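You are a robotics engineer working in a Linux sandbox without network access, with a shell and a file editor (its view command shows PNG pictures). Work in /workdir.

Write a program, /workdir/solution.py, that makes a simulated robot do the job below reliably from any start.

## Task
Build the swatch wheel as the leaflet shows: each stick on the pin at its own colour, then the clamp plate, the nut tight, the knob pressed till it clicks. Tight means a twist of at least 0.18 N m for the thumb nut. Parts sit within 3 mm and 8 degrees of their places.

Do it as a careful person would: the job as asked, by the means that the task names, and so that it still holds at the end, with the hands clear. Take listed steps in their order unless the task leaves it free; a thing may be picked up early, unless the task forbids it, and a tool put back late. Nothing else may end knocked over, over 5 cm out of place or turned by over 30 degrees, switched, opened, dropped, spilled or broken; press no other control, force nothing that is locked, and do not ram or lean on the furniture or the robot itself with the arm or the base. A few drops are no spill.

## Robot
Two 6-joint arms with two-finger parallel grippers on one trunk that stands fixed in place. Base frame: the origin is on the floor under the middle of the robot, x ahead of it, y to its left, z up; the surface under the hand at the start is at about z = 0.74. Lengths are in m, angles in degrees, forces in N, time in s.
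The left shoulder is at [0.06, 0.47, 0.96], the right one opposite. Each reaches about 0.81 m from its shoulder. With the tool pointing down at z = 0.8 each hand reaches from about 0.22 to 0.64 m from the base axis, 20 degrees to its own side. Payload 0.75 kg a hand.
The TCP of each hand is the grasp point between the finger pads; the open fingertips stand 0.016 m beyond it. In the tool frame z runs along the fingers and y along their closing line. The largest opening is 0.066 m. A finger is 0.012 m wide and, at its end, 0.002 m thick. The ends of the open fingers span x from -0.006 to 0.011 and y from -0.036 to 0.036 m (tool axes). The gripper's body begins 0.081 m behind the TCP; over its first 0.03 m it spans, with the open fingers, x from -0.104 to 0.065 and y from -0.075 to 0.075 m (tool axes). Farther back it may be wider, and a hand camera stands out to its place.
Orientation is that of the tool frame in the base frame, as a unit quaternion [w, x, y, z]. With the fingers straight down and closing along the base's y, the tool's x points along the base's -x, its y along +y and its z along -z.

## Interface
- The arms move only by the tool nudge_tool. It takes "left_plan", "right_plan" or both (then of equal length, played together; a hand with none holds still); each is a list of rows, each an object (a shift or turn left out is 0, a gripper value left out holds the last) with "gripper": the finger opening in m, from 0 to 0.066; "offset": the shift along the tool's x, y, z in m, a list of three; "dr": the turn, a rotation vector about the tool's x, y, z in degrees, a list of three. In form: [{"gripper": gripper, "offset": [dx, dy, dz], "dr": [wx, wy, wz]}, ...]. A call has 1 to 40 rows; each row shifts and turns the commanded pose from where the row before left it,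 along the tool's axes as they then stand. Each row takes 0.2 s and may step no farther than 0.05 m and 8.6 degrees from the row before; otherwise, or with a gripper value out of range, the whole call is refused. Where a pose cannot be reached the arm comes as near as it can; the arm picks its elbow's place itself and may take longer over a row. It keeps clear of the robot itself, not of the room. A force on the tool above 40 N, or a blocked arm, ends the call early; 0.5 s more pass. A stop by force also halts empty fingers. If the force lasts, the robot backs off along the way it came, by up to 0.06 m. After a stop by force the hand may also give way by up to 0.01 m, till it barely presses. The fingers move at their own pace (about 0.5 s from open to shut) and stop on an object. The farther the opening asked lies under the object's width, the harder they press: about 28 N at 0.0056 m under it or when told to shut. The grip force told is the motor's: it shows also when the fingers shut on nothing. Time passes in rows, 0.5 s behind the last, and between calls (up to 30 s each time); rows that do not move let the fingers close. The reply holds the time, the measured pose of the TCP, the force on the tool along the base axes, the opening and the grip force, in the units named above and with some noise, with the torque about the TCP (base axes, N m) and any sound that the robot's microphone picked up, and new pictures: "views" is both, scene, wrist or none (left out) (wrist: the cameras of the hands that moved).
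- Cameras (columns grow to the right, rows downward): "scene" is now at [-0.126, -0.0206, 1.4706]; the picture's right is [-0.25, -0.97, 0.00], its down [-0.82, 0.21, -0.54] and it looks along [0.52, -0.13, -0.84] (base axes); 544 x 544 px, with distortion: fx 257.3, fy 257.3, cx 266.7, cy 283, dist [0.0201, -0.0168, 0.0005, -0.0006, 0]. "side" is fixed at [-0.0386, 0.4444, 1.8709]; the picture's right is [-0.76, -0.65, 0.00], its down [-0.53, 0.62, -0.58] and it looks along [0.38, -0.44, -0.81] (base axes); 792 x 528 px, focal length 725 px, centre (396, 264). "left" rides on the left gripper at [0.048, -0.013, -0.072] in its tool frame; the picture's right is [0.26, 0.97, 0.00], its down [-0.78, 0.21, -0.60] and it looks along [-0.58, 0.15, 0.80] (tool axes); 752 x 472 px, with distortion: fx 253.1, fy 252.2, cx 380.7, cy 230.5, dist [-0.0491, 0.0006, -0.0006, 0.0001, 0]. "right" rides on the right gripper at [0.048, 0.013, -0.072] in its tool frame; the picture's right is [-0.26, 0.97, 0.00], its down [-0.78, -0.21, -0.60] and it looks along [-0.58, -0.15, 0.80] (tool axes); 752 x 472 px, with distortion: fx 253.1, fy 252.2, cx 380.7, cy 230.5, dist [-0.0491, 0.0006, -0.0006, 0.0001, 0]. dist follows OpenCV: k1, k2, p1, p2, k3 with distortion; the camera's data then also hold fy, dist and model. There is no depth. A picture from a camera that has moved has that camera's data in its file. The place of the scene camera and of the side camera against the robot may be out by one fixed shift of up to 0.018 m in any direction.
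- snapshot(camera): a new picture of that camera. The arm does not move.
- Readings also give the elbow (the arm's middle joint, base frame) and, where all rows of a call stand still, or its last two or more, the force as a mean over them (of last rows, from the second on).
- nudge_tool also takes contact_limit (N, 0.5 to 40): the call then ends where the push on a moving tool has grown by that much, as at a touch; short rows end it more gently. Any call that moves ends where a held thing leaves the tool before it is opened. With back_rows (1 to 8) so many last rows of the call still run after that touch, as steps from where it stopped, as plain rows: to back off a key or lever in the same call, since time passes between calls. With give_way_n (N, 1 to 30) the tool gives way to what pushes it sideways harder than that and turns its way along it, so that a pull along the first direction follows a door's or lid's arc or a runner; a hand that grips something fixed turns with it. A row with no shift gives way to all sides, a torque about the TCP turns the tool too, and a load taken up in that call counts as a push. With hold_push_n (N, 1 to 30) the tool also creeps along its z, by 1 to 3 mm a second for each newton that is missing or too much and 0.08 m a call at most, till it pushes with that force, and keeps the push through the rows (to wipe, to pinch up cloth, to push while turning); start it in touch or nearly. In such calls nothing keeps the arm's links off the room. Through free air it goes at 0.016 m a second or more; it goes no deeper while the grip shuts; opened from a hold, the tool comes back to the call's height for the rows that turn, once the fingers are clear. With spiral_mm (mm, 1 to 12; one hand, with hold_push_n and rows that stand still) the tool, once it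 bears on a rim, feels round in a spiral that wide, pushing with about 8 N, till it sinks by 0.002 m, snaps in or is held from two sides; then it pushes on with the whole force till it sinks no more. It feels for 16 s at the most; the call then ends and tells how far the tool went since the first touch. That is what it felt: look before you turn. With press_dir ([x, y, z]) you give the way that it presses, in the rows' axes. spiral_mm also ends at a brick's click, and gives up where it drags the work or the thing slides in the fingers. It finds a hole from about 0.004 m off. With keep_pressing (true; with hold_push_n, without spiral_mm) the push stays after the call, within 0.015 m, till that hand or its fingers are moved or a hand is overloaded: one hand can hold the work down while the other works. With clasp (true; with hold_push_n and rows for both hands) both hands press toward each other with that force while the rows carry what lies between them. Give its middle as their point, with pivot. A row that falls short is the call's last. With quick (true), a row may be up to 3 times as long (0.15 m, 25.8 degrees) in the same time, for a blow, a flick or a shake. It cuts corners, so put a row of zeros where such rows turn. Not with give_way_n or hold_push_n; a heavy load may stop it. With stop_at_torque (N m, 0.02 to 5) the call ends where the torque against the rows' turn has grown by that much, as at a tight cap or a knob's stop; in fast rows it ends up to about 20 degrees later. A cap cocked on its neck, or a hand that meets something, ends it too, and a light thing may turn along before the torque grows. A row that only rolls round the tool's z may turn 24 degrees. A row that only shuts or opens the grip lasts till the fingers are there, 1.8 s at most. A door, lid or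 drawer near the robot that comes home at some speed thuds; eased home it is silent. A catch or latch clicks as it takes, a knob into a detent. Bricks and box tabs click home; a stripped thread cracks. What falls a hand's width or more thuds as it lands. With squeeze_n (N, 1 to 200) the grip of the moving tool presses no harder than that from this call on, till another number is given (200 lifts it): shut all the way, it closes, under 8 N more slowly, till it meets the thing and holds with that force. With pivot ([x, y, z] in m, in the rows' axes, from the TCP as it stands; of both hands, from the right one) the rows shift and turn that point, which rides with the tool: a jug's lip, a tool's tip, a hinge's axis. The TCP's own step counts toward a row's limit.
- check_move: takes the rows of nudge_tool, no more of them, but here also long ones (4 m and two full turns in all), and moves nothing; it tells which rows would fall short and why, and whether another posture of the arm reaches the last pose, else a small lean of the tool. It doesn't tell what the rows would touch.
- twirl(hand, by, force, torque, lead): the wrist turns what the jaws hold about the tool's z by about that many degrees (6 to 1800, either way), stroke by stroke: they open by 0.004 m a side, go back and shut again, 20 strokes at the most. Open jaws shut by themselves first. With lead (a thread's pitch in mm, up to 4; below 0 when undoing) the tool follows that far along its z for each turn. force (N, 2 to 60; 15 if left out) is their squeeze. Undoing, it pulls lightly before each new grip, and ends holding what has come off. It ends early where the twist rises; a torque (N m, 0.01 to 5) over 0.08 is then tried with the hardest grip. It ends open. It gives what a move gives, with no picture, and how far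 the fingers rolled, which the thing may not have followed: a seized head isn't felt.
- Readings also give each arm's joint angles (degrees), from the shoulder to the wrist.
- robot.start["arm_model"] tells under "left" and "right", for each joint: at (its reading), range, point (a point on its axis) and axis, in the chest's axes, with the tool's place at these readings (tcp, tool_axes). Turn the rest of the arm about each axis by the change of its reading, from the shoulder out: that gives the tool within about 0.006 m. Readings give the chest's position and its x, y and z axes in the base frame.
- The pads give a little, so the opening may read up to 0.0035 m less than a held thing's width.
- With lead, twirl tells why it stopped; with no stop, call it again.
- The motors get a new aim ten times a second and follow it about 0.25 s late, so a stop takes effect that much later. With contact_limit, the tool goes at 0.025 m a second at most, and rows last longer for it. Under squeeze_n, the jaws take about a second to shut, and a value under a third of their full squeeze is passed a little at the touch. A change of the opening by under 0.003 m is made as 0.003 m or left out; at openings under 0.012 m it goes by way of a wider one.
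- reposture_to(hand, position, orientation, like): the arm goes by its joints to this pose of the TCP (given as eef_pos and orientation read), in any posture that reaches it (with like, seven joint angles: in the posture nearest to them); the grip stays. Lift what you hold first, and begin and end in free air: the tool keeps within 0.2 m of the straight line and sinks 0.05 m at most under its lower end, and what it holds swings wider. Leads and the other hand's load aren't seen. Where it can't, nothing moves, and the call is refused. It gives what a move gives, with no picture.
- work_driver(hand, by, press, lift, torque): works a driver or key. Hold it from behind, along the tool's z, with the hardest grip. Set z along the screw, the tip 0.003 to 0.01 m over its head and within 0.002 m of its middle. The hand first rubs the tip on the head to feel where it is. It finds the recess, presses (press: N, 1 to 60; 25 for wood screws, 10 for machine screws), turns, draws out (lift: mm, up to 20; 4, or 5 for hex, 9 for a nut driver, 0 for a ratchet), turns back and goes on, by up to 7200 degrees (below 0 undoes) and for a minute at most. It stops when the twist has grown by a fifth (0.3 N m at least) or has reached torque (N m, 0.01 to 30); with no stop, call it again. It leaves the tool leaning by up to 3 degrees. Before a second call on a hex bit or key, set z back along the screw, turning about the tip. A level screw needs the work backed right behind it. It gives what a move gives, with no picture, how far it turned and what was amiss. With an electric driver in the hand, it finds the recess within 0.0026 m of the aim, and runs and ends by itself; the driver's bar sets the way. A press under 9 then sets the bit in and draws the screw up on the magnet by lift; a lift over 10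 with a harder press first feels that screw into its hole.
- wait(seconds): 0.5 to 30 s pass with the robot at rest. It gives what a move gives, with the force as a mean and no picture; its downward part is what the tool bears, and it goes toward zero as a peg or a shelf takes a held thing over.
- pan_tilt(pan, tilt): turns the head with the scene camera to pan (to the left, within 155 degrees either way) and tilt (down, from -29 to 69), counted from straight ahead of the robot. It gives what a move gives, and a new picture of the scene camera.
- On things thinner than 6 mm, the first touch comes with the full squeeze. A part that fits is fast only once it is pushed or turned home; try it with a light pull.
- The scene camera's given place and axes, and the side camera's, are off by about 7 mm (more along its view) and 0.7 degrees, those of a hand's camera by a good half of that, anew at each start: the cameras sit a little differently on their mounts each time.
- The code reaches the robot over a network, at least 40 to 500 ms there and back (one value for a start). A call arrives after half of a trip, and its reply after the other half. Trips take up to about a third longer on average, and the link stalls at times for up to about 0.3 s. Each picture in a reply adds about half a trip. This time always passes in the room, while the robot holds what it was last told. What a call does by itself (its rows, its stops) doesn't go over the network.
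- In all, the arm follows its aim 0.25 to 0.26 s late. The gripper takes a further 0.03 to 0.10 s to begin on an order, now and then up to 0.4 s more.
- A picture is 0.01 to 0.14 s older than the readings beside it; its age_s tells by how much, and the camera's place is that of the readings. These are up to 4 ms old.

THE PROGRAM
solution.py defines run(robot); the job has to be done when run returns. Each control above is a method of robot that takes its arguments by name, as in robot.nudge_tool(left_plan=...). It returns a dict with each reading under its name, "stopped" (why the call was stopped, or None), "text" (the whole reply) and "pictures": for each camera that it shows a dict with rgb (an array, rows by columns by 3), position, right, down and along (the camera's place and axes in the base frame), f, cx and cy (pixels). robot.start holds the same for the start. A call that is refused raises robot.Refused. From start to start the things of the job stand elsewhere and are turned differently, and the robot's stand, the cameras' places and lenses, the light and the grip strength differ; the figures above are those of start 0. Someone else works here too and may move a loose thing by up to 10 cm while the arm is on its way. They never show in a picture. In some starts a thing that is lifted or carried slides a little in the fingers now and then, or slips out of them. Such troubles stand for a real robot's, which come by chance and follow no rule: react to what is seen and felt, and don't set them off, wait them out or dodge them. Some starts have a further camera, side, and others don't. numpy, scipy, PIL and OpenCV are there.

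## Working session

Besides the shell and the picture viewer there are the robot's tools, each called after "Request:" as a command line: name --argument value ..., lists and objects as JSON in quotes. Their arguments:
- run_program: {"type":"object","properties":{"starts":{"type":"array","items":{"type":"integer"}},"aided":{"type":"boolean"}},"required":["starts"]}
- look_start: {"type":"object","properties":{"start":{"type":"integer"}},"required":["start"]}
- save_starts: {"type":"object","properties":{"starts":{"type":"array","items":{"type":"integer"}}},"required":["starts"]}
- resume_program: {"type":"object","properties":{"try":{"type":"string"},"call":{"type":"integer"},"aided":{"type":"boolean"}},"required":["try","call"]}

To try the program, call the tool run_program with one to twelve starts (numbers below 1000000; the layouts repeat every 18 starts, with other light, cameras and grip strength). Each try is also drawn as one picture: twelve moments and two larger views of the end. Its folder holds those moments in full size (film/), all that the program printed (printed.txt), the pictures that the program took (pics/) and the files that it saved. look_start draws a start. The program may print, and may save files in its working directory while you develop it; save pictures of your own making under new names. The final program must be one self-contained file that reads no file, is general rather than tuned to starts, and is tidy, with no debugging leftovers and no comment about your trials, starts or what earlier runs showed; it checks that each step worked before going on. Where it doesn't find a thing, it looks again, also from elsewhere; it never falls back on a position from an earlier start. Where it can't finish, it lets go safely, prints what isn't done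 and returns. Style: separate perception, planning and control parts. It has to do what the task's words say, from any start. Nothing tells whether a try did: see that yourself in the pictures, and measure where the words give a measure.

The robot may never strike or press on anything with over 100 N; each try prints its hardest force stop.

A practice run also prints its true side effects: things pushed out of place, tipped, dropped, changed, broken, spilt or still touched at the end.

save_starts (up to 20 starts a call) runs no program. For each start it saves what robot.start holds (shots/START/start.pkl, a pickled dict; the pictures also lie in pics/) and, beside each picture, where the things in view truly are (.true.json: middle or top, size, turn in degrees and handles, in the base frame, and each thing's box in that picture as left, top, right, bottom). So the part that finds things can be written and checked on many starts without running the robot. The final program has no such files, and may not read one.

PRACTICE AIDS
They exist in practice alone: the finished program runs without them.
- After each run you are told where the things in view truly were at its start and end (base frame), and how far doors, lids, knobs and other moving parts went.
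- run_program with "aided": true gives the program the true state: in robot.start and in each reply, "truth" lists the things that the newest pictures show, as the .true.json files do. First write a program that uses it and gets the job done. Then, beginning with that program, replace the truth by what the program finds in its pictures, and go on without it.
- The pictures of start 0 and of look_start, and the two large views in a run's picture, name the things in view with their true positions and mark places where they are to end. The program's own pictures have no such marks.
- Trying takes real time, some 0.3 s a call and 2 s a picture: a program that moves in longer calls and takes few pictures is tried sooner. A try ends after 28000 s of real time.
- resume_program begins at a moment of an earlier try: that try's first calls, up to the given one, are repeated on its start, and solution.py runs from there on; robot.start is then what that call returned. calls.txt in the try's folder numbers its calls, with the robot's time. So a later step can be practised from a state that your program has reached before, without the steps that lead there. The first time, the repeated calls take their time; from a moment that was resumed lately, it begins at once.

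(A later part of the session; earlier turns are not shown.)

Request:
run_program --starts '[25,34,35,28,33,19,20,23,26,36,39,40]' --aided true

```text
start 25: the program ran to its end; ended at 735 s after 512 calls; force stops 0; side effects: none; picture: runs/023_start25/film.png
truly, at the start (base frame, m): swatch wheel base middle [0.57, -0.005, 0.784], turned 98.0 degrees; swatch stick middle [0.492, -0.319, 0.759], turned 179.0 degrees; swatch stick middle [0.508, 0.241, 0.759], turned -176.0 degrees; swatch stick middle [0.493, -0.249, 0.759], turned 179.0 degrees; swatch stick middle [0.513, 0.171, 0.759], turned -176.0 degrees; swatch stick middle [0.491, -0.389, 0.759], turned 179.0 degrees; swatch stick middle [0.505, 0.276, 0.759], turned -176.0 degrees; swatch stick middle [0.493, -0.284, 0.759], turned 179.0 degrees; swatch stick middle [0.516, 0.137, 0.759], turned -176.0 degrees; swatch stick middle [0.492, -0.354, 0.759], turned 179.0 degrees; swatch stick middle [0.51, 0.206, 0.759], turned -176.0 degrees; clamp plate middle [0.615, 0.214, 0.756], turned -86.0 degrees; thumb nut middle [0.621, -0.269, 0.752], turned 138.0 degrees; gem knob middle [0.587, -0.477, 0.752], turned 93.0 degrees; left swatch board middle [0.56, 0.21, 0.748], turned -86.0 degrees; right swatch board middle [0.542, -0.32, 0.748], turned -91.0 degrees
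truly, at the end (base frame, m): swatch wheel base middle [0.313, 0.002, 0.784], turned 80.0 degrees; swatch stick middle [0.245, 0.015, 0.786], turned 170.0 degrees; swatch stick middle [0.264, 0.052, 0.786], turned 134.0 degrees; swatch stick middle [0.304, 0.071, 0.786], turned 98.0 degrees; swatch stick middle [0.345, 0.063, 0.786], turned 62.0 degrees; swatch stick middle [0.375, 0.032, 0.786], turned 26.0 degrees; swatch stick middle [0.381, -0.01, 0.786], turned -10.0 degrees; swatch stick middle [0.361, -0.048, 0.786], turned -46.0 degrees; swatch stick middle [0.322, -0.067, 0.786], turned -81.0 degrees; swatch stick middle [0.28, -0.059, 0.786], turned -119.0 degrees; swatch stick middle [0.25, -0.028, 0.786], turned -154.0 degrees; clamp plate middle [0.312, 0.003, 0.797], turned -133.0 degrees; thumb nut middle [0.313, 0.002, 0.812], turned 133.0 degrees; gem knob middle [0.313, 0.002, 0.833], turned 156.0 degrees; right swatch board middle [0.542, -0.32, 0.748], turned -91.0 degrees; left swatch board middle [0.56, 0.21, 0.748], turned -86.0 degrees
2 tw 0.03
  [505 727] r 2 [311.2  -3.6 846.6] e [ 0.2  0.2  0.   0.  -0.3  0.2] q [62 42 67 -1 70  0] F [2.6, 3.7, 11.4] g 22.4 33 tw -0.02 heard: snap
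  [506 728] r 2 [311.2  -3.6 846.6] e [ 0.  -1.4 -0.3  0.   0.  -0.1] q [62 42 67 -1 70  1] F [-1.2, -2.8, 4.0] g 22.4 33 tw -0.02
  [507 729] r 1 [311.2  -3.6 846.6] e [ 0.  -1.4 -0.3  0.   0.  -0.1] q [62 42 67 -1 70  1] F [0.7, 1.6, 0.0] g 33.4 0 tw -0.01
  [508 731] r 5 [311.3  -4.  878.8] e [ 0.  -2.7 -1.   0.1  0.5 -0.3] q [62 40 65 -1 75  0] F [0.8, 1.5, -4.9] g 33.4 0 tw -0.01
  [509 732] r 1 [311.3  -4.  878.9] e [ 0.  -2.7 -1.   0.1  0.5 -0.3] q [62 40 65 -1 75  0] F [3.0, 5.1, 1.3] g 66.1 0 tw 0.00
  [510] picture
    find_wheel True -> [312.4  -2.3 783.2] tilt(0.0 0.0) yaw 168.9 s0.92 n186
    height_on_post gem knob -> 0.03950430309711084
# recover
  [511 733] r 1 [311.3  -4.  878.9] e [ 0.  -2.7 -1.   0.1  0.5 -0.3] q [62 40 65 -1 75  0] F [2.6, 4.7, 1.5] g 66.1 0 tw 0.02
  [512 735] r repost [ 351.8 -458.6  900.4] e None q [  3  -3 126  -1  57   3] F [10.0, 1.7, 0.3] g 66.1 0 tw -0.03
The swatch wheel is built.
cpu 69

start 34: the program ran to its end; ended at 786 s after 512 calls; force stops 0; side effects: none; picture: runs/023_start34/film.png
truly, at the start (base frame, m): swatch wheel base middle [0.565, 0.011, 0.784], turned 22.0 degrees; swatch stick middle [0.502, -0.264, 0.759], turned -173.0 degrees; swatch stick middle [0.496, 0.295, 0.759], turned 180.0 degrees; swatch stick middle [0.493, -0.194, 0.759], turned -173.0 degrees; swatch stick middle [0.496, 0.225, 0.759], turned 180.0 degrees; swatch stick middle [0.51, -0.333, 0.759], turned -173.0 degrees; swatch stick middle [0.496, 0.33, 0.759], turned 180.0 degrees; swatch stick middle [0.498, -0.229, 0.759], turned -173.0 degrees; swatch stick middle [0.496, 0.19, 0.759], turned 180.0 degrees; swatch stick middle [0.506, -0.298, 0.759], turned -173.0 degrees; swatch stick middle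 [0.496, 0.26, 0.759], turned 180.0 degrees; clamp plate middle [0.628, 0.283, 0.756], turned 107.0 degrees; thumb nut middle [0.601, -0.211, 0.752], turned -83.0 degrees; gem knob middle [0.614, -0.332, 0.758], turned -166.0 degrees; left swatch board middle [0.545, 0.26, 0.748], turned -90.0 degrees; right swatch board middle [0.551, -0.258, 0.748], turned -83.0 degrees
truly, at the end (base frame, m): swatch wheel base middle [0.343, -0.002, 0.784], turned 36.0 degrees; swatch stick middle [0.301, 0.055, 0.786], turned 125.0 degrees; swatch stick middle [0.342, 0.068, 0.786], turned 90.0 degrees; swatch stick middle [0.383, 0.054, 0.786], turned 54.0 degrees; swatch stick middle [0.408, 0.02, 0.786], turned 18.0 degrees; swatch stick middle [0.408, -0.023, 0.786], turned -18.0 degrees; swatch stick middle [0.383, -0.058, 0.786], turned -54.0 degrees; swatch stick middle [0.342, -0.071, 0.786], turned -91.0 degrees; swatch stick middle [0.301, -0.057, 0.786], turned -126.0 degrees; swatch stick middle [0.276, -0.023, 0.786], turned -163.0 degrees; swatch stick middle [0.276, 0.02, 0.786], turned 162.0 degrees; clamp plate middle [0.342, -0.001, 0.797], turned 47.0 degrees; thumb nut middle [0.343, -0.002, 0.812], turned -96.0 degrees; gem knob middle [0.343, -0.002, 0.833], turned -120.0 degrees; left swatch board middle [0.545, 0.26, 0.748], turned -90.0 degrees; right swatch board middle [0.551, -0.258, 0.748], turned -83.0 degrees
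4.1] g 0.0 24 tw 0.02
  [505 776] r 2 [345.3   1.5 862.8] e [ 0.1  0.1 -0.1  0.3 -0.3  0.2] q [58 46 56  2 79 -1] F [3.1, 3.0, 11.2] g 0.0 24 tw -0.02
  [506 777] r 2 [345.6   1.9 862.7] e [ 0.1  0.4 -0.1  0.2 -0.4  0.1] q [58 46 56  2 79 -1] F [4.5, 5.5, 16.5] g 0.0 25 tw 0.01
  [507 778] r 2 [345.4   1.8 862.2] e [ 0.1  0.6  0.4  0.1 -0.9  0.1] q [58 46 56  2 78 -1] F [4.8, 3.8, 18.9] g 0.0 24 tw 0.03 heard: snap
  [508 780] r 2 [345.5   1.3 862.2] e [ 0.  -1.4 -0.5  0.1 -0.  -0. ] q [58 46 56  2 78 -1] F [-3.7, -6.6, -1.3] g 0.0 24 tw -0.05
  [509 781] r 4 [345.2   1.3 886.6] e [ 0.1 -2.6 -0.8 -0.1  0.2  0.1] q [58 45 54  2 82 -1] F [1.3, 2.8, -4.1] g 0.0 24 tw -0.00
  [510 782] r 1 [344.9   0.8 886.6] e [ 0.  -2.6 -0.8 -0.   0.1  0.2] q [58 45 54  2 82 -1] F [-1.1, -1.7, -4.3] g 65.6 0 tw -0.00
# recover
  [511 783] r 1 [344.9   0.8 886.6] e [ 0.  -2.6 -0.8 -0.   0.1  0.2] q [58 45 54  2 82 -1] F [-1.5, -0.8, -5.1] g 65.6 0 tw 0.01
  [512 786] r repost [ 352.4 -458.7  901.6] e None q [  0  -4 126   2  58  -1] F [8.9, 1.4, -0.9] g 65.6 0 tw 0.01
The swatch wheel is built.
cpu 71

start 35: the program ran to its end; ended at 1930 s after 1350 calls; force stops 0; side effects: none; picture: runs/023_start35/film.png
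truly, at the start (base frame, m): swatch wheel base middle [0.576, 0.032, 0.784], turned 153.0 degrees; swatch stick middle [0.495, -0.261, 0.759], turned -178.0 degrees; swatch stick middle [0.491, 0.322, 0.759], turned -172.0 degrees; swatch stick middle [0.493, -0.191, 0.759], turned -178.0 degrees; swatch stick middle [0.501, 0.253, 0.759], turned -172.0 degrees; swatch stick middle [0.498, -0.331, 0.759], turned -178.0 degrees; swatch stick middle [0.486, 0.357, 0.759], turned -172.0 degrees; swatch stick middle [0.494, -0.226, 0.759], turned -178.0 degrees; swatch stick middle [0.505, 0.218, 0.759], turned -172.0 degrees; swatch stick middle [0.497, -0.296, 0.759], turned -178.0 degrees; swatch stick middle [0.496, 0.287, 0.759], turned -172.0 degrees; clamp plate middle [0.616, 0.31, 0.756], turned 82.0 degrees; thumb nut middle [0.619, -0.232, 0.752], turned -10.0 degrees; gem knob middle [0.539, -0.438, 0.752], turned 14.0 degrees; right swatch board middle [0.545, -0.259, 0.748], turned -88.0 degrees
truly, at the end (base frame, m): swatch wheel base middle [0.312, 0.002, 0.784], turned -37.0 degrees; swatch stick middle [0.353, 0.057, 0.786], turned 53.0 degrees; swatch stick middle [0.377, 0.023, 0.786], turned 18.0 degrees; swatch stick middle [0.377, -0.02, 0.786], turned -19.0 degrees; swatch stick middle [0.352, -0.054, 0.786], turned -54.0 degrees; swatch stick middle [0.311, -0.067, 0.786], turned -90.0 degrees; swatch stick middle [0.271, -0.054, 0.786], turned -126.0 degrees; swatch stick middle [0.246, -0.019, 0.786], turned -163.0 degrees; swatch stick middle [0.246, 0.024, 0.786], turned 162.0 degrees; swatch stick middle [0.272, 0.058, 0.786], turned 125.0 degrees; swatch stick middle [0.312, 0.071, 0.786], turned 90.0 degrees; clamp plate middle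 [0.312, 0.002, 0.797], turned -159.0 degrees; thumb nut middle [0.312, 0.002, 0.812], turned 164.0 degrees; gem knob middle [0.24, -0.133, 0.751], turned 97.0 degrees; left swatch board middle [0.545, 0.294, 0.748], turned -82.0 degrees; right swatch board middle [0.545, -0.259, 0.748], turned -88.0 degrees
 l repost [352.  459.9 899.9] e None q [  3  -4 128  -1  55   5] F [7.9, 0.0, -1.5] g 65.9 0 tw 0.07
  [1341 1917] r repost [ 500.4 -501.6  895.4] e None q [-5 21 94  2 64 69] F [-10.3, 0.7, -0.3] g 65.5 0 tw 0.01
  [1342] picture
  [1343 1919] r repost [ 353.6 -459.6  901.8] e None q [  1  -5 128   2  55   1] F [9.3, -0.2, -0.4] g 65.5 0 tw 0.03
  [1344 1921] l repost [606.6 499.8 898.1] e None q [-3 43 55  0 82 71] F [-11.9, -0.7, 0.8] g 65.9 0 tw -0.03
  [1345] picture
  [1346 1924] l repost [351.8 460.8 900.6] e None q [  3  -4 128  -1  55   4] F [8.5, 0.1, -1.0] g 65.9 0 tw 0.04
  [1347 1926] r repost [ 610.8 -501.8  894.2] e None q [-4 44 55  2 80 70] F [-17.3, 1.4, -2.2] g 65.5 0 tw 0.04
  [1348] picture
Stopping: the gem knob is nowhere to be seen
# recover
  [1349 1927] r 1 [ 611.  -501.9  894.2] e [-0.1 -0.3 -0.9 -0.1  0.3  0.4] q [-4 44 55  2 80 70] F [-16.5, 1.5, -1.1] g 65.5 0 tw 0.02
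  [1350 1930] r repost [ 353.5 -459.9  901.5] e None q [  1  -5 128   2  55   1] F [9.5, 0.5, -0.7] g 65.5 0 tw 0.01
Not done: the gem knob is not fitted; the knob has not clicked
cpu 249

start 28: the program ran to its end; ended at 2065 s after 1221 calls; force stops 0; side effects: none; picture: runs/023_start28/film.png
truly, at the start (base frame, m): swatch wheel base middle [0.573, 0.079, 0.784], turned -142.0 degrees; swatch stick middle [0.495, -0.21, 0.759], turned -180.0 degrees; swatch stick middle [0.516, 0.36, 0.759], turned 175.0 degrees; swatch stick middle [0.495, -0.14, 0.759], turned -180.0 degrees; swatch stick middle [0.509, 0.291, 0.759], turned 175.0 degrees; swatch stick middle [0.495, -0.28, 0.759], turned -180.0 degrees; swatch stick middle [0.519, 0.395, 0.759], turned 175.0 degrees; swatch stick middle [0.495, -0.175, 0.759], turned -180.0 degrees; swatch stick middle [0.506, 0.256, 0.759], turned 175.0 degrees; swatch stick middle [0.495, -0.245, 0.759], turned -180.0 degrees; swatch stick middle [0.512, 0.326, 0.759], turned 175.0 degrees; clamp plate middle [0.617, 0.316, 0.756], turned -95.0 degrees; thumb nut middle [0.576, -0.181, 0.752], turned 100.0 degrees; gem knob middle [0.567, -0.355, 0.752], turned 96.0 degrees; right swatch board middle [0.545, -0.21, 0.748], turned -90.0 degrees; left swatch board middle [0.562, 0.321, 0.748], turned -95.0 degrees
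truly, at the end (base frame, m): swatch wheel base middle [0.307, 0.003, 0.784], turned -130.0 degrees; swatch stick middle [0.361, -0.041, 0.786], turned -40.0 degrees; swatch stick middle [0.324, -0.065, 0.786], turned -76.0 degrees; swatch stick middle [0.281, -0.061, 0.786], turned -112.0 degrees; swatch stick middle [0.248, -0.035, 0.786], turned -148.0 degrees; swatch stick middle [0.24, 0.007, 0.788], turned 174.0 degrees; swatch stick middle [0.254, 0.047, 0.786], turned 140.0 degrees; swatch stick middle [0.291, 0.07, 0.786], turned 103.0 degrees; swatch stick middle [0.333, 0.067, 0.786], turned 68.0 degrees; swatch stick middle [0.366, 0.039, 0.786], turned 32.0 degrees; swatch stick middle [0.376, -0.002, 0.786], turned -3.0 degrees; clamp plate middle [0.617, 0.316, 0.756], turned -95.0 degrees; thumb nut middle [0.576, -0.181, 0.752], turned 100.0 degrees; gem knob middle [0.567, -0.355, 0.752], turned 96.0 degrees; left swatch board middle [0.562, 0.321, 0.748], turned -95.0 degrees; right swatch board middle [0.545, -0.21, 0.748], turned -90.0 degrees
 repost [ 499.5 -508.4  885.9] e None q [-4 24 92 -2 65 69] F [-10.3, 0.5, 0.1] g 66.1 0 tw 0.04
  [1213] picture
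  [1214 2051] r repost [ 352.6 -460.9  901.4] e None q [  3  -3 127  -3  56   3] F [8.9, 0.2, -1.2] g 66.1 0 tw -0.06
  [1215 2054] l repost [610.4 507.3 884.6] e None q [-4 46 52  0 84 67] F [-19.1, -1.9, -1.7] g 65.5 0 tw -0.03
  [1216] picture
  [1217 2057] l repost [352.4 461.1 901.5] e None q [  2  -4 127  -1  57   0] F [8.6, -0.2, -0.9] g 65.5 0 tw 0.06
  [1218 2060] r repost [ 609.4 -508.6  884.2] e None q [-3 46 52 -2 83 68] F [-16.6, 1.4, -0.2] g 66.1 0 tw 0.04
  [1219] picture
Stopping: the teal stick is nowhere to be seen
# recover
  [1220 2062] r 1 [ 609.6 -508.7  884.3] e [-0.1 -0.3 -0.9  0.2  0.3  0.5] q [-3 46 52 -2 83 68] F [-16.4, 1.3, -2.1] g 66.1 0 tw 0.04
  [1221 2064] r repost [ 353.  -460.2  901.8] e None q [  3  -3 127  -3  57   3] F [8.6, 0.0, -0.9] g 66.1 0 tw -0.06
Not done: the teal stick is not fitted; the clamp plate is not fitted; the thumb nut is not fitted; the gem knob is not fitted; the nut is not tight; the knob has not clicked
cpu 246

start 33: the program ran to its end; ended at 912 s after 579 calls; force stops 0; side effects: none; picture: runs/023_start33/film.png
truly, at the start (base frame, m): swatch wheel base middle [0.581, -0.009, 0.784], turned -24.0 degrees; swatch stick middle [0.499, -0.272, 0.759], turned 178.0 degrees; swatch stick middle [0.496, 0.295, 0.759], turned -180.0 degrees; swatch stick middle [0.501, -0.202, 0.759], turned 178.0 degrees; swatch stick middle [0.496, 0.225, 0.759], turned -180.0 degrees; swatch stick middle [0.497, -0.342, 0.759], turned 178.0 degrees; swatch stick middle [0.496, 0.33, 0.759], turned -180.0 degrees; swatch stick middle [0.5, -0.237, 0.759], turned 178.0 degrees; swatch stick middle [0.496, 0.19, 0.759], turned -180.0 degrees; swatch stick middle [0.498, -0.307, 0.759],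 turned 178.0 degrees; swatch stick middle [0.496, 0.26, 0.759], turned -180.0 degrees; clamp plate middle [0.621, 0.22, 0.756], turned 117.0 degrees; thumb nut middle [0.597, -0.24, 0.752], turned -110.0 degrees; gem knob middle [0.578, -0.444, 0.752], turned 170.0 degrees; right swatch board middle [0.549, -0.274, 0.748], turned -92.0 degrees; left swatch board middle [0.545, 0.26, 0.748], turned -90.0 degrees
truly, at the end (base frame, m): swatch wheel base middle [0.306, 0.001, 0.784], turned -80.0 degrees; swatch stick middle [0.374, 0.013, 0.786], turned 10.0 degrees; swatch stick middle [0.368, -0.03, 0.786], turned -26.0 degrees; swatch stick middle [0.338, -0.061, 0.786], turned -63.0 degrees; swatch stick middle [0.296, -0.068, 0.786], turned -98.0 degrees; swatch stick middle [0.257, -0.049, 0.786], turned -135.0 degrees; swatch stick middle [0.238, -0.011, 0.786], turned -169.0 degrees; swatch stick middle [0.244, 0.031, 0.786], turned 153.0 degrees; swatch stick middle [0.273, 0.062, 0.786], turned 119.0 degrees; swatch stick middle [0.315, 0.07, 0.786], turned 82.0 degrees; swatch stick middle [0.354, 0.05, 0.786], turned 45.0 degrees; clamp plate middle [0.306, 0.001, 0.797], turned 61.0 degrees; thumb nut middle [0.306, 0.001, 0.812], turned -137.0 degrees; gem knob middle [0.306, 0.001, 0.833], turned -130.0 degrees; right swatch board middle [0.545, -0.266, 0.748], turned -90.0 degrees; left swatch board middle [0.545, 0.26, 0.748], turned -90.0 degrees
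, 3.4] g 0.0 27 tw 0.02
  [572 903] r 2 [314.8   1.9 864.1] e [ 0.2 -0.5  0.6  0.1 -0.6  0.2] q [63 44 60 -4 78  0] F [0.8, 3.3, 4.6] g 0.0 26 tw 0.04
  [573 904] r 2 [315.    2.3 863.9] e [ 0.1 -0.1  0.6  0.2 -0.6  0.1] q [63 44 61 -4 77  0] F [4.7, 7.8, 15.2] g 0.0 26 tw 0.03
  [574 905] r 2 [315.4   2.1 863.2] e [ 0.2  0.1  0.9  0.2 -1.2  0.1] q [63 44 61 -4 77  0] F [2.5, 3.5, 18.4] g 0.0 26 tw -0.05 heard: snap
  [575 906] r 2 [315.3   2.1 863. ] e [ 0.  -1.5 -0.3 -0.  -0.  -0.1] q [63 44 61 -4 77  0] F [-4.3, -6.4, -1.7] g 0.0 25 tw -0.03
  [576 908] r 4 [315.5   2.2 884.4] e [ 0.  -3.3 -0.1  0.  -0.3 -0.5] q [63 43 58 -4 82  0] F [-0.2, -0.4, -5.5] g 0.0 26 tw -0.01
  [577 909] r 1 [315.6   2.3 886.2] e [ 0.  -3.  -0.3  0.1 -0.2  0.1] q [63 43 58 -4 81  0] F [1.9, 4.0, -4.9] g 65.6 0 tw 0.02
# recover
  [578 910] r 1 [315.6   2.4 886.2] e [-0.  -3.1 -0.2  0.1 -0.2  0. ] q [63 43 58 -4 81  0] F [1.3, 4.8, -4.2] g 65.6 0 tw 0.01
  [579 912] r repost [ 351.3 -459.1  899.5] e None q [  5  -2 126  -5  58   5] F [8.9, 1.6, -1.0] g 65.6 0 tw -0.03
The swatch wheel is built.
cpu 111

start 19: the program ran to its end; ended at 975 s after 535 calls; force stops 0; side effects: none; picture: runs/023_start19/film.png
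truly, at the start (base frame, m): swatch wheel base middle [0.586, 0.042, 0.784], turned 93.0 degrees; swatch stick middle [0.501, -0.263, 0.759], turned -176.0 degrees; swatch stick middle [0.497, 0.298, 0.759], turned -176.0 degrees; swatch stick middle [0.497, -0.194, 0.759], turned -176.0 degrees; swatch stick middle [0.502, 0.229, 0.759], turned -176.0 degrees; swatch stick middle [0.505, -0.333, 0.759], turned -176.0 degrees; swatch stick middle [0.495, 0.333, 0.759], turned -176.0 degrees; swatch stick middle [0.499, -0.229, 0.759], turned -176.0 degrees; swatch stick middle [0.505, 0.194, 0.759], turned -176.0 degrees; swatch stick middle [0.503, -0.298, 0.759], turned -176.0 degrees; swatch stick middle [0.5, 0.263, 0.759], turned -176.0 degrees; clamp plate middle [0.627, 0.237, 0.756], turned -85.0 degrees; thumb nut middle [0.624, -0.181, 0.752], turned 0.0 degrees; gem knob middle [0.59, -0.322, 0.758], turned 81.0 degrees; right swatch board middle [0.55, -0.26, 0.748], turned -86.0 degrees; left swatch board middle [0.549, 0.267, 0.748], turned -86.0 degrees
truly, at the end (base frame, m): swatch wheel base middle [0.307, 0.001, 0.784], turned 75.0 degrees; swatch stick middle [0.24, 0.02, 0.786], turned 165.0 degrees; swatch stick middle [0.264, 0.056, 0.786], turned 129.0 degrees; swatch stick middle [0.303, 0.071, 0.786], turned 93.0 degrees; swatch stick middle [0.345, 0.06, 0.786], turned 57.0 degrees; swatch stick middle [0.372, 0.026, 0.786], turned 21.0 degrees; swatch stick middle [0.374, -0.017, 0.786], turned -15.0 degrees; swatch stick middle [0.35, -0.053, 0.786], turned -52.0 degrees; swatch stick middle [0.31, -0.068, 0.786], turned -87.0 degrees; swatch stick middle [0.269, -0.056, 0.786], turned -123.0 degrees; swatch stick middle [0.242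, -0.023, 0.786], turned -159.0 degrees; clamp plate middle [0.306, 0.002, 0.797], turned -140.0 degrees; thumb nut middle [0.307, 0.001, 0.812], turned -12.0 degrees; gem knob middle [0.307, 0.001, 0.833], turned 128.0 degrees; left swatch board middle [0.549, 0.267, 0.748], turned -86.0 degrees; right swatch board middle [0.55, -0.26, 0.748], turned -86.0 degrees
 [528 965] r 2 [303.6  -0.6 846.3] e [ 0.2  0.4  0.1  0.1 -0.5  0.3] q [61 40 71  4 66 -3] F [-1.1, -4.2, 11.1] g 22.6 33 tw 0.01 heard: snap
  [529 966] r 2 [303.5  -0.6 846.4] e [ 0.  -1.4 -0.4  0.   0.  -0. ] q [61 40 71  4 66 -3] F [-3.4, -4.3, 1.7] g 22.6 34 tw -0.02
  [530 967] r 1 [303.7  -0.7 846.4] e [-0.  -1.4 -0.5  0.2  0.1 -0.1] q [61 40 71  4 66 -3] F [-2.8, -5.6, -1.3] g 32.5 0 tw -0.02
  [531 969] r 5 [303.7  -1.4 879.2] e [-0.1 -2.8 -0.8 -0.   0.2 -0.1] q [61 38 68  3 71 -2] F [-0.9, -1.0, -6.1] g 32.5 0 tw -0.01
  [532 971] r 1 [303.6  -1.3 879.2] e [-0.1 -2.8 -0.8 -0.   0.2 -0.1] q [61 38 68  3 71 -2] F [-0.5, -0.4, -5.8] g 65.4 0 tw 0.01
  [533] picture
    find_wheel True -> [303.1   0.2 784.3] tilt(0.1 0.1) yaw 163.7 s0.93 n187
    height_on_post gem knob -> 0.039016900330069326
# recover
  [534 973] r 1 [303.6  -1.3 879.2] e [-0.1 -2.8 -0.8 -0.   0.2 -0.1] q [61 38 68  3 71 -2] F [0.3, -0.7, -6.5] g 65.4 0 tw 0.01
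  [535 975] r repost [ 352.2 -459.1  901.2] e None q [  0  -5 128   5  55  -4] F [8.3, 0.6, -0.7] g 65.4 0 tw 0.02
The swatch wheel is built.
cpu 71

start 20: the program ran to its end; ended at 1069 s after 657 calls; force stops 0; side effects: none; picture: runs/023_start20/film.png
truly, at the start (base frame, m): swatch wheel base middle [0.567, 0.048, 0.784], turned -90.0 degrees; swatch stick middle [0.521, -0.208, 0.759], turned 176.0 degrees; swatch stick middle [0.513, 0.371, 0.759], turned -168.0 degrees; swatch stick middle [0.526, -0.138, 0.759], turned 176.0 degrees; swatch stick middle [0.528, 0.303, 0.759], turned -168.0 degrees; swatch stick middle [0.517, -0.278, 0.759], turned 176.0 degrees; swatch stick middle [0.506, 0.405, 0.759], turned -168.0 degrees; swatch stick middle [0.523, -0.173, 0.759], turned 176.0 degrees; swatch stick middle [0.535, 0.268, 0.759], turned -168.0 degrees; swatch stick middle [0.519, -0.243, 0.759], turned 176.0 degrees; swatch stick middle [0.52, 0.337, 0.759], turned -168.0 degrees; clamp plate middle [0.619, 0.384, 0.756], turned 109.0 degrees; thumb nut middle [0.622, -0.131, 0.752], turned -138.0 degrees; gem knob middle [0.598, -0.282, 0.758], turned -59.0 degrees; left swatch board middle [0.569, 0.347, 0.748], turned -78.0 degrees
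truly, at the end (base frame, m): swatch wheel base middle [0.307, -0.003, 0.784], turned -111.0 degrees; swatch stick middle [0.372, -0.029, 0.786], turned -22.0 degrees; swatch stick middle [0.345, -0.062, 0.786], turned -56.0 degrees; swatch stick middle [0.303, -0.073, 0.786], turned -93.0 degrees; swatch stick middle [0.263, -0.057, 0.786], turned -130.0 degrees; swatch stick middle [0.24, -0.021, 0.786], turned -166.0 degrees; swatch stick middle [0.242, 0.022, 0.786], turned 159.0 degrees; swatch stick middle [0.269, 0.055, 0.786], turned 124.0 degrees; swatch stick middle [0.31, 0.066, 0.786], turned 88.0 degrees; swatch stick middle [0.351, 0.051, 0.786], turned 51.0 degrees; swatch stick middle [0.374, 0.014, 0.786], turned 15.0 degrees; clamp plate middle [0.307, -0.004, 0.797], turned 41.0 degrees; thumb nut middle [0.307, -0.003, 0.812], turned -147.0 degrees; gem knob middle [0.307, -0.003, 0.833], turned -14.0 degrees; left swatch board middle [0.569, 0.347, 0.748], turned -78.0 degrees; right swatch board middle [0.571, -0.211, 0.748], turned -94.0 degrees
26 tw 0.01
  [650 1060] r 2 [308.3   3.4 863. ] e [ 0.1 -0.  -0.   0.4 -0.2  0.3] q [63 42 64 -3 73  0] F [0.6, 0.1, 8.4] g 0.0 26 tw 0.04
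  [651 1061] r 2 [308.3   4.2 862.9] e [ 0.1  0.3  0.2  0.5 -0.4  0.2] q [63 42 65 -3 72  0] F [0.7, 1.1, 11.7] g 0.0 25 tw 0.06
  [652 1062] r 2 [308.5   4.5 862. ] e [ 0.1  0.4  0.6  0.3 -0.7  0.2] q [63 42 65 -3 72  0] F [3.4, 7.0, 18.5] g 0.0 26 tw 0.01 heard: snap
  [653 1063] r 2 [308.3   4.7 863.4] e [-0.  -1.6 -0.   0.1 -0.4  0.1] q [63 42 64 -3 73  0] F [-5.8, -11.2, -2.5] g 0.0 26 tw 0.04
  [654 1065] r 4 [307.2   3.6 885.4] e [-0.  -2.6 -1.3 -0.   0.6 -0.4] q [63 40 63 -2 76  0] F [-2.1, -1.8, -5.9] g 0.0 26 tw -0.01
  [655 1066] r 1 [307.5   3.3 885.5] e [-0.  -2.6 -1.3  0.1  0.5 -0.1] q [63 40 63 -3 76  0] F [-0.6, -2.0, -6.2] g 65.7 0 tw -0.03
# recover
  [656 1067] r 1 [307.5   3.3 885.5] e [-0.  -2.6 -1.3  0.1  0.5 -0.1] q [63 40 63 -3 76  0] F [-1.1, -1.1, -6.0] g 65.7 0 tw -0.03
  [657 1069] r repost [ 352.4 -460.4  901. ] e None q [  4  -4 128  -3  55   4] F [10.1, 0.9, -0.6] g 65.7 0 tw 0.02
The swatch wheel is built.
cpu 128

start 23: the program ran to its end; ended at 1059 s after 694 calls; force stops 0; side effects: none; picture: runs/023_start23/film.png
truly, at the start (base frame, m): swatch wheel base middle [0.574, 0.028, 0.784], turned 126.0 degrees; swatch stick middle [0.495, -0.26, 0.759], turned 180.0 degrees; swatch stick middle [0.499, 0.297, 0.759], turned -177.0 degrees; swatch stick middle [0.495, -0.19, 0.759], turned 180.0 degrees; swatch stick middle [0.503, 0.227, 0.759], turned -177.0 degrees; swatch stick middle [0.495, -0.33, 0.759], turned 180.0 degrees; swatch stick middle [0.497, 0.332, 0.759], turned -177.0 degrees; swatch stick middle [0.495, -0.225, 0.759], turned 180.0 degrees; swatch stick middle [0.505, 0.192, 0.759], turned -177.0 degrees; swatch stick middle [0.495, -0.295, 0.759], turned 180.0 degrees; swatch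 stick middle [0.501, 0.262, 0.759], turned -177.0 degrees; clamp plate middle [0.605, 0.268, 0.756], turned -87.0 degrees; thumb nut middle [0.6, -0.22, 0.752], turned -90.0 degrees; gem knob middle [0.553, -0.406, 0.752], turned 64.0 degrees; right swatch board middle [0.545, -0.26, 0.748], turned -90.0 degrees; left swatch board middle [0.55, 0.265, 0.748], turned -87.0 degrees
truly, at the end (base frame, m): swatch wheel base middle [0.319, 0.007, 0.784], turned 155.0 degrees; swatch stick middle [0.289, -0.055, 0.786], turned -116.0 degrees; swatch stick middle [0.258, -0.026, 0.786], turned -152.0 degrees; swatch stick middle [0.25, 0.016, 0.786], turned 172.0 degrees; swatch stick middle [0.266, 0.056, 0.787], turned 136.0 degrees; swatch stick middle [0.495, -0.33, 0.759], turned 180.0 degrees; swatch stick middle [0.497, 0.332, 0.759], turned -177.0 degrees; swatch stick middle [0.495, -0.225, 0.759], turned 180.0 degrees; swatch stick middle [0.505, 0.192, 0.759], turned -177.0 degrees; swatch stick middle [0.495, -0.295, 0.759], turned 180.0 degrees; swatch stick middle [0.501, 0.262, 0.759], turned -177.0 degrees; clamp plate middle [0.605, 0.268, 0.756], turned -87.0 degrees; thumb nut middle [0.6, -0.22, 0.752], turned -90.0 degrees; gem knob middle [0.553, -0.406, 0.752], turned 64.0 degrees; right swatch board middle [0.545, -0.26, 0.748], turned -90.0 degrees; left swatch board middle [0.55, 0.265, 0.748], turned -87.0 degrees
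-3 76 88] F [10.0, -16.2, 0.3] g 66.1 0 tw 0.02
  [690] picture
    find_wheel True -> [320.2  -1.7 783.2] tilt(-0.0 0.3) yaw -112.9 s0.95 n254
    stick_is_seated green -> False
  [691 1055] l repost [312.7  -9.7 892. ] e None q [ 64  41  59  -2  77 -89] F [-8.0, 16.3, -2.0] g 66.1 0 tw 0.03
  [692] picture
    find_wheel True -> [320.3  -0.3 783.4] tilt(-0.2 0.0) yaw -112.8 s0.91 n258
    stick_is_seated green -> False
Stopping: the green stick is not on its pin
# recover
  [693 1056] l 1 [312.6  -9.9 892. ] e [ 0.1 -0.5 -0.5 -0.1 -0.  -0.2] q [ 64  42  59  -2  77 -89] F [-7.4, 15.9, -1.2] g 66.1 0 tw -0.01
  [694 1059] l repost [351.8 460.1 901. ] e None q [  5  -7 130  -3  53   5] F [9.7, -0.7, -0.5] g 66.1 0 tw -0.05
Not done: the green stick is not fitted; the teal stick is not fitted; the blue stick is not fitted; the purple stick is not fitted; the pink stick is not fitted; the brown stick is not fitted; the black stick is not fitted; the clamp plate is not fitted; the thumb nut is not fitted; the gem knob is not fitted; the nut is not tight; the knob has not clicked
cpu 76

start 26: the program ran to its end; ended at 895 s after 595 calls; force stops 0; side effects: none; picture: runs/023_start26/film.png
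truly, at the start (base frame, m): swatch wheel base middle [0.572, -0.006, 0.784], turned -98.0 degrees; swatch stick middle [0.517, -0.258, 0.759], turned -175.0 degrees; swatch stick middle [0.496, 0.295, 0.759], turned 180.0 degrees; swatch stick middle [0.51, -0.188, 0.759], turned -175.0 degrees; swatch stick middle [0.496, 0.225, 0.759], turned 180.0 degrees; swatch stick middle [0.523, -0.327, 0.759], turned -175.0 degrees; swatch stick middle [0.496, 0.33, 0.759], turned 180.0 degrees; swatch stick middle [0.514, -0.223, 0.759], turned -175.0 degrees; swatch stick middle [0.496, 0.19, 0.759], turned 180.0 degrees; swatch stick middle [0.52, -0.292, 0.759], turned -175.0 degrees; swatch stick middle [0.496, 0.26, 0.759], turned 180.0 degrees; clamp plate middle [0.61, 0.219, 0.756], turned -176.0 degrees; thumb nut middle [0.589, -0.19, 0.752], turned -163.0 degrees; gem knob middle [0.6, -0.323, 0.758], turned -94.0 degrees; left swatch board middle [0.545, 0.26, 0.748], turned -90.0 degrees; right swatch board middle [0.566, -0.253, 0.748], turned -85.0 degrees
truly, at the end (base frame, m): swatch wheel base middle [0.297, -0.007, 0.784], turned -127.0 degrees; swatch stick middle [0.353, -0.049, 0.786], turned -37.0 degrees; swatch stick middle [0.318, -0.074, 0.786], turned -73.0 degrees; swatch stick middle [0.275, -0.073, 0.786], turned -109.0 degrees; swatch stick middle [0.241, -0.047, 0.786], turned -144.0 degrees; swatch stick middle [0.228, -0.006, 0.786], turned 179.0 degrees; swatch stick middle [0.242, 0.034, 0.786], turned 143.0 degrees; swatch stick middle [0.277, 0.059, 0.786], turned 107.0 degrees; swatch stick middle [0.32, 0.059, 0.786], turned 71.0 degrees; swatch stick middle [0.354, 0.033, 0.786], turned 35.0 degrees; swatch stick middle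 [0.367, -0.008, 0.786], turned -1.0 degrees; clamp plate middle [0.297, -0.007, 0.797], turned 121.0 degrees; thumb nut middle [0.297, -0.007, 0.812], turned 161.0 degrees; gem knob middle [0.297, -0.007, 0.833], turned -62.0 degrees; left swatch board middle [0.545, 0.26, 0.748], turned -90.0 degrees; right swatch board middle [0.566, -0.253, 0.748], turned -85.0 degrees
 0.01
  [588 887] r 2 [298.9  -9.5 845.8] e [ 0.1  0.1  0.5  0.3 -0.8 -0. ] q [62 39 72  1 69 -1] F [5.0, 4.8, 14.4] g 22.5 30 tw -0.02 heard: snap
  [589 888] r 2 [298.9  -9.5 845.7] e [ 0.  -1.5 -0.3  0.  -0.1 -0.1] q [62 39 72  1 69 -1] F [0.5, 0.8, 0.7] g 22.5 30 tw 0.02
  [590 889] r 1 [299.1  -9.6 845.7] e [-0.  -1.5 -0.3  0.2  0.  -0.1] q [62 39 72  0 69 -1] F [3.6, 5.3, 0.2] g 32.5 0 tw 0.03
  [591 890] r 5 [297.6 -12.  878.1] e [-0.  -2.4 -1.7  0.2  0.6 -0.2] q [62 36 71  0 73 -1] F [-0.5, -2.0, -5.4] g 32.5 0 tw 0.04
  [592 891] r 1 [298.  -11.2 880.6] e [ 0.  -2.3 -1.2  0.1  0.2 -0.1] q [62 36 70  0 74 -1] F [-1.3, -2.8, -5.8] g 65.5 0 tw 0.02
  [593] picture
    find_wheel True -> [299.7  -8.8 783.2] tilt(0.1 0.1) yaw -35.6 s0.95 n195
    height_on_post gem knob -> 0.03854090376751462
# recover
  [594 893] r 1 [298.  -11.2 880.6] e [ 0.  -2.3 -1.2  0.1  0.2 -0.1] q [62 36 70  0 74 -1] F [-1.4, -3.2, -6.0] g 65.5 0 tw 0.04
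  [595 895] r repost [ 352.2 -459.2  899.8] e None q [  1  -3 126   1  58  -1] F [10.3, 0.8, -0.8] g 65.5 0 tw -0.00
The swatch wheel is built.
cpu 82

start 36: the program ran to its end; ended at 776 s after 531 calls; force stops 0; side effects: none; picture: runs/023_start36/film.png
truly, at the start (base frame, m): swatch wheel base middle [0.546, -0.109, 0.784], turned 180.0 degrees; swatch stick middle [0.495, -0.36, 0.759], turned -180.0 degrees; swatch stick middle [0.509, 0.19, 0.759], turned -180.0 degrees; swatch stick middle [0.495, -0.29, 0.759], turned -180.0 degrees; swatch stick middle [0.509, 0.12, 0.759], turned -180.0 degrees; swatch stick middle [0.495, -0.43, 0.759], turned -180.0 degrees; swatch stick middle [0.508, 0.225, 0.759], turned -180.0 degrees; swatch stick middle [0.495, -0.325, 0.759], turned -180.0 degrees; swatch stick middle [0.509, 0.085, 0.759], turned -180.0 degrees; swatch stick middle [0.495, -0.395, 0.759], turned -180.0 degrees; swatch stick middle [0.509, 0.155, 0.759], turned -180.0 degrees; clamp plate middle [0.628, 0.13, 0.756], turned -112.0 degrees; thumb nut middle [0.62, -0.334, 0.752], turned 38.0 degrees; gem knob middle [0.616, -0.514, 0.752], turned -162.0 degrees; left swatch board middle [0.558, 0.156, 0.748], turned -90.0 degrees; right swatch board middle [0.545, -0.36, 0.748], turned -90.0 degrees
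truly, at the end (base frame, m): swatch wheel base middle [0.308, -0.01, 0.784], turned 173.0 degrees; swatch stick middle [0.299, -0.079, 0.786], turned -97.0 degrees; swatch stick middle [0.261, -0.061, 0.786], turned -133.0 degrees; swatch stick middle [0.241, -0.023, 0.786], turned -169.0 degrees; swatch stick middle [0.245, 0.019, 0.786], turned 155.0 degrees; swatch stick middle [0.274, 0.051, 0.786], turned 120.0 degrees; swatch stick middle [0.316, 0.058, 0.786], turned 83.0 degrees; swatch stick middle [0.356, 0.041, 0.786], turned 46.0 degrees; swatch stick middle [0.376, 0.003, 0.786], turned 11.0 degrees; swatch stick middle [0.371, -0.039, 0.786], turned -25.0 degrees; swatch stick middle [0.342, -0.071, 0.786], turned -61.0 degrees; clamp plate middle [0.308, -0.01, 0.797], turned -153.0 degrees; thumb nut middle [0.308, -0.01, 0.812], turned 33.0 degrees; gem knob middle [0.308, -0.01, 0.833], turned -96.0 degrees; right swatch board middle [0.545, -0.36, 0.748], turned -90.0 degrees; left swatch board middle [0.558, 0.155, 0.748], turned -90.0 degrees
.02
  [524 768] r 2 [307.2  -5.2 847.7] e [ 0.1 -0.   0.8  0.2 -1.3  0.1] q [62 38 74  2 64  1] F [0.7, 0.4, 12.4] g 22.8 23 tw 0.02
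  [525 769] r 2 [307.1  -5.8 847.1] e [-0.  -1.5 -0.5  0.1 -0.  -0. ] q [62 38 74  1 64  1] F [-2.2, -5.1, -5.9] g 22.8 23 tw -0.03 heard: snap
  [526 770] r 1 [308.   -5.3 848.3] e [ 0.  -1.5 -0.2  0.1 -0.2 -0. ] q [62 38 74  1 64  1] F [-2.3, -4.0, -0.2] g 32.6 0 tw -0.00
  [527 772] r 5 [306.9  -6.2 881.6] e [ 0.1 -2.5 -1.2 -0.1  0.4  0.2] q [62 36 72  2 69  1] F [1.2, 1.6, -6.3] g 32.6 0 tw -0.02
  [528 773] r 1 [307.   -5.6 882.5] e [ 0.  -2.5 -1.  -0.   0.3  0.1] q [62 36 71  1 69  1] F [1.1, 3.6, -5.1] g 65.6 0 tw -0.03
  [529] picture
    find_wheel True -> [308.8  -4.  784. ] tilt(0.0 0.1) yaw -94.3 s0.92 n194
    height_on_post gem knob -> 0.0390806716510651
# recover
  [530 774] r 1 [307.   -5.6 882.5] e [ 0.  -2.5 -1.  -0.   0.3  0.2] q [62 36 71  1 69  1] F [2.5, 3.5, -4.7] g 65.6 0 tw -0.03
  [531 776] r repost [ 351.9 -459.1  900.3] e None q [  1  -6 130   2  54   0] F [8.4, 0.4, -0.5] g 65.6 0 tw -0.01
The swatch wheel is built.
cpu 92

start 39: the program ran to its end; ended at 931 s after 660 calls; force stops 0; side effects: none; picture: runs/023_start39/film.png
truly, at the start (base frame, m): swatch wheel base middle [0.575, -0.034, 0.784], turned -161.0 degrees; swatch stick middle [0.495, -0.26, 0.759], turned 180.0 degrees; swatch stick middle [0.496, 0.295, 0.759], turned 180.0 degrees; swatch stick middle [0.495, -0.19, 0.759], turned 180.0 degrees; swatch stick middle [0.496, 0.225, 0.759], turned 180.0 degrees; swatch stick middle [0.495, -0.33, 0.759], turned 180.0 degrees; swatch stick middle [0.496, 0.33, 0.759], turned 180.0 degrees; swatch stick middle [0.495, -0.225, 0.759], turned 180.0 degrees; swatch stick middle [0.496, 0.19, 0.759], turned 180.0 degrees; swatch stick middle [0.495, -0.295, 0.759], turned 180.0 degrees;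 swatch stick middle [0.496, 0.26, 0.759], turned 180.0 degrees; clamp plate middle [0.627, 0.213, 0.756], turned 150.0 degrees; thumb nut middle [0.625, -0.202, 0.752], turned 57.0 degrees; gem knob middle [0.534, -0.435, 0.752], turned -95.0 degrees; right swatch board middle [0.545, -0.26, 0.748], turned -90.0 degrees; left swatch board middle [0.545, 0.26, 0.748], turned -90.0 degrees
truly, at the end (base frame, m): swatch wheel base middle [0.287, -0.015, 0.784], turned -172.0 degrees; swatch stick middle [0.296, -0.083, 0.786], turned -83.0 degrees; swatch stick middle [0.254, -0.076, 0.786], turned -118.0 degrees; swatch stick middle [0.225, -0.045, 0.786], turned -154.0 degrees; swatch stick middle [0.219, -0.002, 0.787], turned 170.0 degrees; swatch stick middle [0.239, 0.035, 0.786], turned 134.0 degrees; swatch stick middle [0.277, 0.054, 0.786], turned 99.0 degrees; swatch stick middle [0.32, 0.046, 0.786], turned 62.0 degrees; swatch stick middle [0.349, 0.015, 0.786], turned 26.0 degrees; swatch stick middle [0.355, -0.026, 0.786], turned -10.0 degrees; swatch stick middle [0.335, -0.064, 0.786], turned -45.0 degrees; clamp plate middle [0.287, -0.015, 0.797], turned 72.0 degrees; thumb nut middle [0.287, -0.015, 0.812], turned 9.0 degrees; gem knob middle [0.287, -0.015, 0.833], turned -37.0 degrees; left swatch board middle [0.545, 0.266, 0.748], turned -91.0 degrees; right swatch board middle [0.545, -0.26, 0.748], turned -90.0 degrees
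 tw 0.00
  [653 923] r 2 [287.8 -16.9 845.1] e [ 0.1  0.3  0.4  0.4 -0.8 -0.2] q [61 35 79  8 64 -4] F [2.2, 1.1, 15.8] g 22.3 33 tw 0.03 heard: snap
  [654 924] r 2 [287.9 -17.  845.2] e [ 0.1 -1.3 -0.4 -0.1  0.  -0. ] q [60 35 79  8 64 -4] F [1.6, 2.2, 3.3] g 22.3 34 tw 0.01
  [655 925] r 1 [287.9 -17.  845.2] e [ 0.1 -1.3 -0.4 -0.1  0.  -0. ] q [60 35 79  8 64 -4] F [-1.1, -1.3, -1.1] g 32.4 0 tw -0.00
  [656 926] r 5 [288.7 -16.8 880.3] e [ 0.1 -2.8 -0.3 -0.1 -0.2  0.5] q [60 32 76  7 70 -4] F [0.5, 0.1, -5.1] g 32.4 0 tw 0.02
  [657 928] r 1 [288.8 -16.7 881.2] e [ 0.2 -2.7 -0.4 -0.2 -0.1  0.5] q [60 32 76  7 70 -4] F [2.2, 3.9, -3.2] g 65.5 0 tw 0.00
  [658] picture
    find_wheel True -> [289.  -14.7 783.1] tilt(0.0 0.2) yaw -83.3 s0.92 n190
    height_on_post gem knob -> 0.03886236965360801
# recover
  [659 929] r 1 [288.8 -16.7 881.2] e [ 0.2 -2.7 -0.4 -0.2 -0.1  0.5] q [60 32 76  7 70 -4] F [1.7, 4.2, -3.5] g 65.5 0 tw -0.01
  [660 931] r repost [ 351.4 -460.8  900.3] e None q [ -3  -5 127   7  58  -6] F [8.4, -0.8, -0.6] g 65.5 0 tw 0.02
The swatch wheel is built.
cpu 85

start 40: the program ran to its end; ended at 812 s after 564 calls; force stops 0; side effects: none; picture: runs/023_start40/film.png
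truly, at the start (base frame, m): swatch wheel base middle [0.57, -0.015, 0.784], turned -88.0 degrees; swatch stick middle [0.508, -0.256, 0.759], turned -179.0 degrees; swatch stick middle [0.496, 0.295, 0.759], turned 180.0 degrees; swatch stick middle [0.507, -0.186, 0.759], turned -179.0 degrees; swatch stick middle [0.496, 0.225, 0.759], turned 180.0 degrees; swatch stick middle [0.509, -0.326, 0.759], turned -179.0 degrees; swatch stick middle [0.496, 0.33, 0.759], turned 180.0 degrees; swatch stick middle [0.507, -0.221, 0.759], turned -179.0 degrees; swatch stick middle [0.496, 0.19, 0.759], turned 180.0 degrees; swatch stick middle [0.508, -0.291, 0.759], turned -179.0 degrees; swatch stick middle [0.496, 0.26, 0.759], turned 180.0 degrees; clamp plate middle [0.627, 0.232, 0.756], turned 88.0 degrees; thumb nut middle [0.62, -0.188, 0.752], turned -152.0 degrees; gem knob middle [0.576, -0.41, 0.752], turned -26.0 degrees; right swatch board middle [0.557, -0.256, 0.748], turned -89.0 degrees; left swatch board middle [0.545, 0.26, 0.748], turned -90.0 degrees
truly, at the end (base frame, m): swatch wheel base middle [0.298, 0.004, 0.784], turned -106.0 degrees; swatch stick middle [0.364, -0.015, 0.786], turned -16.0 degrees; swatch stick middle [0.341, -0.05, 0.786], turned -51.0 degrees; swatch stick middle [0.3, -0.065, 0.786], turned -88.0 degrees; swatch stick middle [0.259, -0.053, 0.786], turned -124.0 degrees; swatch stick middle [0.233, -0.02, 0.786], turned -160.0 degrees; swatch stick middle [0.231, 0.022, 0.786], turned 164.0 degrees; swatch stick middle [0.255, 0.058, 0.786], turned 128.0 degrees; swatch stick middle [0.295, 0.073, 0.786], turned 92.0 degrees; swatch stick middle [0.337, 0.062, 0.786], turned 56.0 degrees; swatch stick middle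 [0.363, 0.028, 0.786], turned 21.0 degrees; clamp plate middle [0.298, 0.003, 0.797], turned 42.0 degrees; thumb nut middle [0.298, 0.004, 0.812], turned -162.0 degrees; gem knob middle [0.298, 0.004, 0.833], turned 33.0 degrees; left swatch board middle [0.545, 0.26, 0.748], turned -90.0 degrees; right swatch board middle [0.557, -0.256, 0.748], turned -89.0 degrees
2.4, 3.6] g 0.0 21 tw 0.08
  [557 803] r 2 [298.9   5.6 863.3] e [ 0.2 -0.6  0.4  0.2 -0.2  0.2] q [63 42 63  0 74  0] F [2.2, 3.0, 3.7] g 0.0 21 tw 0.04
  [558 804] r 2 [299.1   6.1 863.1] e [ 0.2 -0.3  0.5  0.1 -0.3  0.2] q [63 42 64  0 74  0] F [5.5, 7.5, 12.2] g 0.0 21 tw 0.01
  [559 805] r 2 [299.2   6.2 862. ] e [ 0.2  0.   0.5  0.1 -0.4  0.2] q [63 42 64  0 73  0] F [3.9, 6.1, 16.1] g 0.0 22 tw -0.00 heard: snap
  [560 806] r 2 [299.9   7.4 864.2] e [ 0.  -1.6  0.2 -0.1 -0.3  0. ] q [63 42 64  0 73  0] F [2.2, 4.1, 0.6] g 0.0 21 tw -0.03
  [561 808] r 4 [300.    8.1 887. ] e [ 0.  -3.2 -0.  -0.  -0.3 -0. ] q [63 41 61  0 78  0] F [0.4, -0.2, -5.2] g 0.0 21 tw 0.00
  [562 809] r 1 [300.5   9.  889.5] e [ 0.  -2.8 -0.3 -0.   0.2 -0. ] q [63 41 61  0 77  0] F [4.8, 10.3, -1.1] g 65.7 0 tw -0.01
# recover
  [563 810] r 1 [300.5   9.  889.5] e [ 0.  -2.8 -0.3 -0.   0.2 -0. ] q [63 41 61  0 77  0] F [5.0, 10.5, -1.7] g 65.7 0 tw -0.04
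  [564 812] r repost [ 351.4 -460.2  900.5] e None q [  2  -4 127   0  56   2] F [8.4, 0.6, -0.9] g 65.7 0 tw 0.02
The swatch wheel is built.
cpu 73
```

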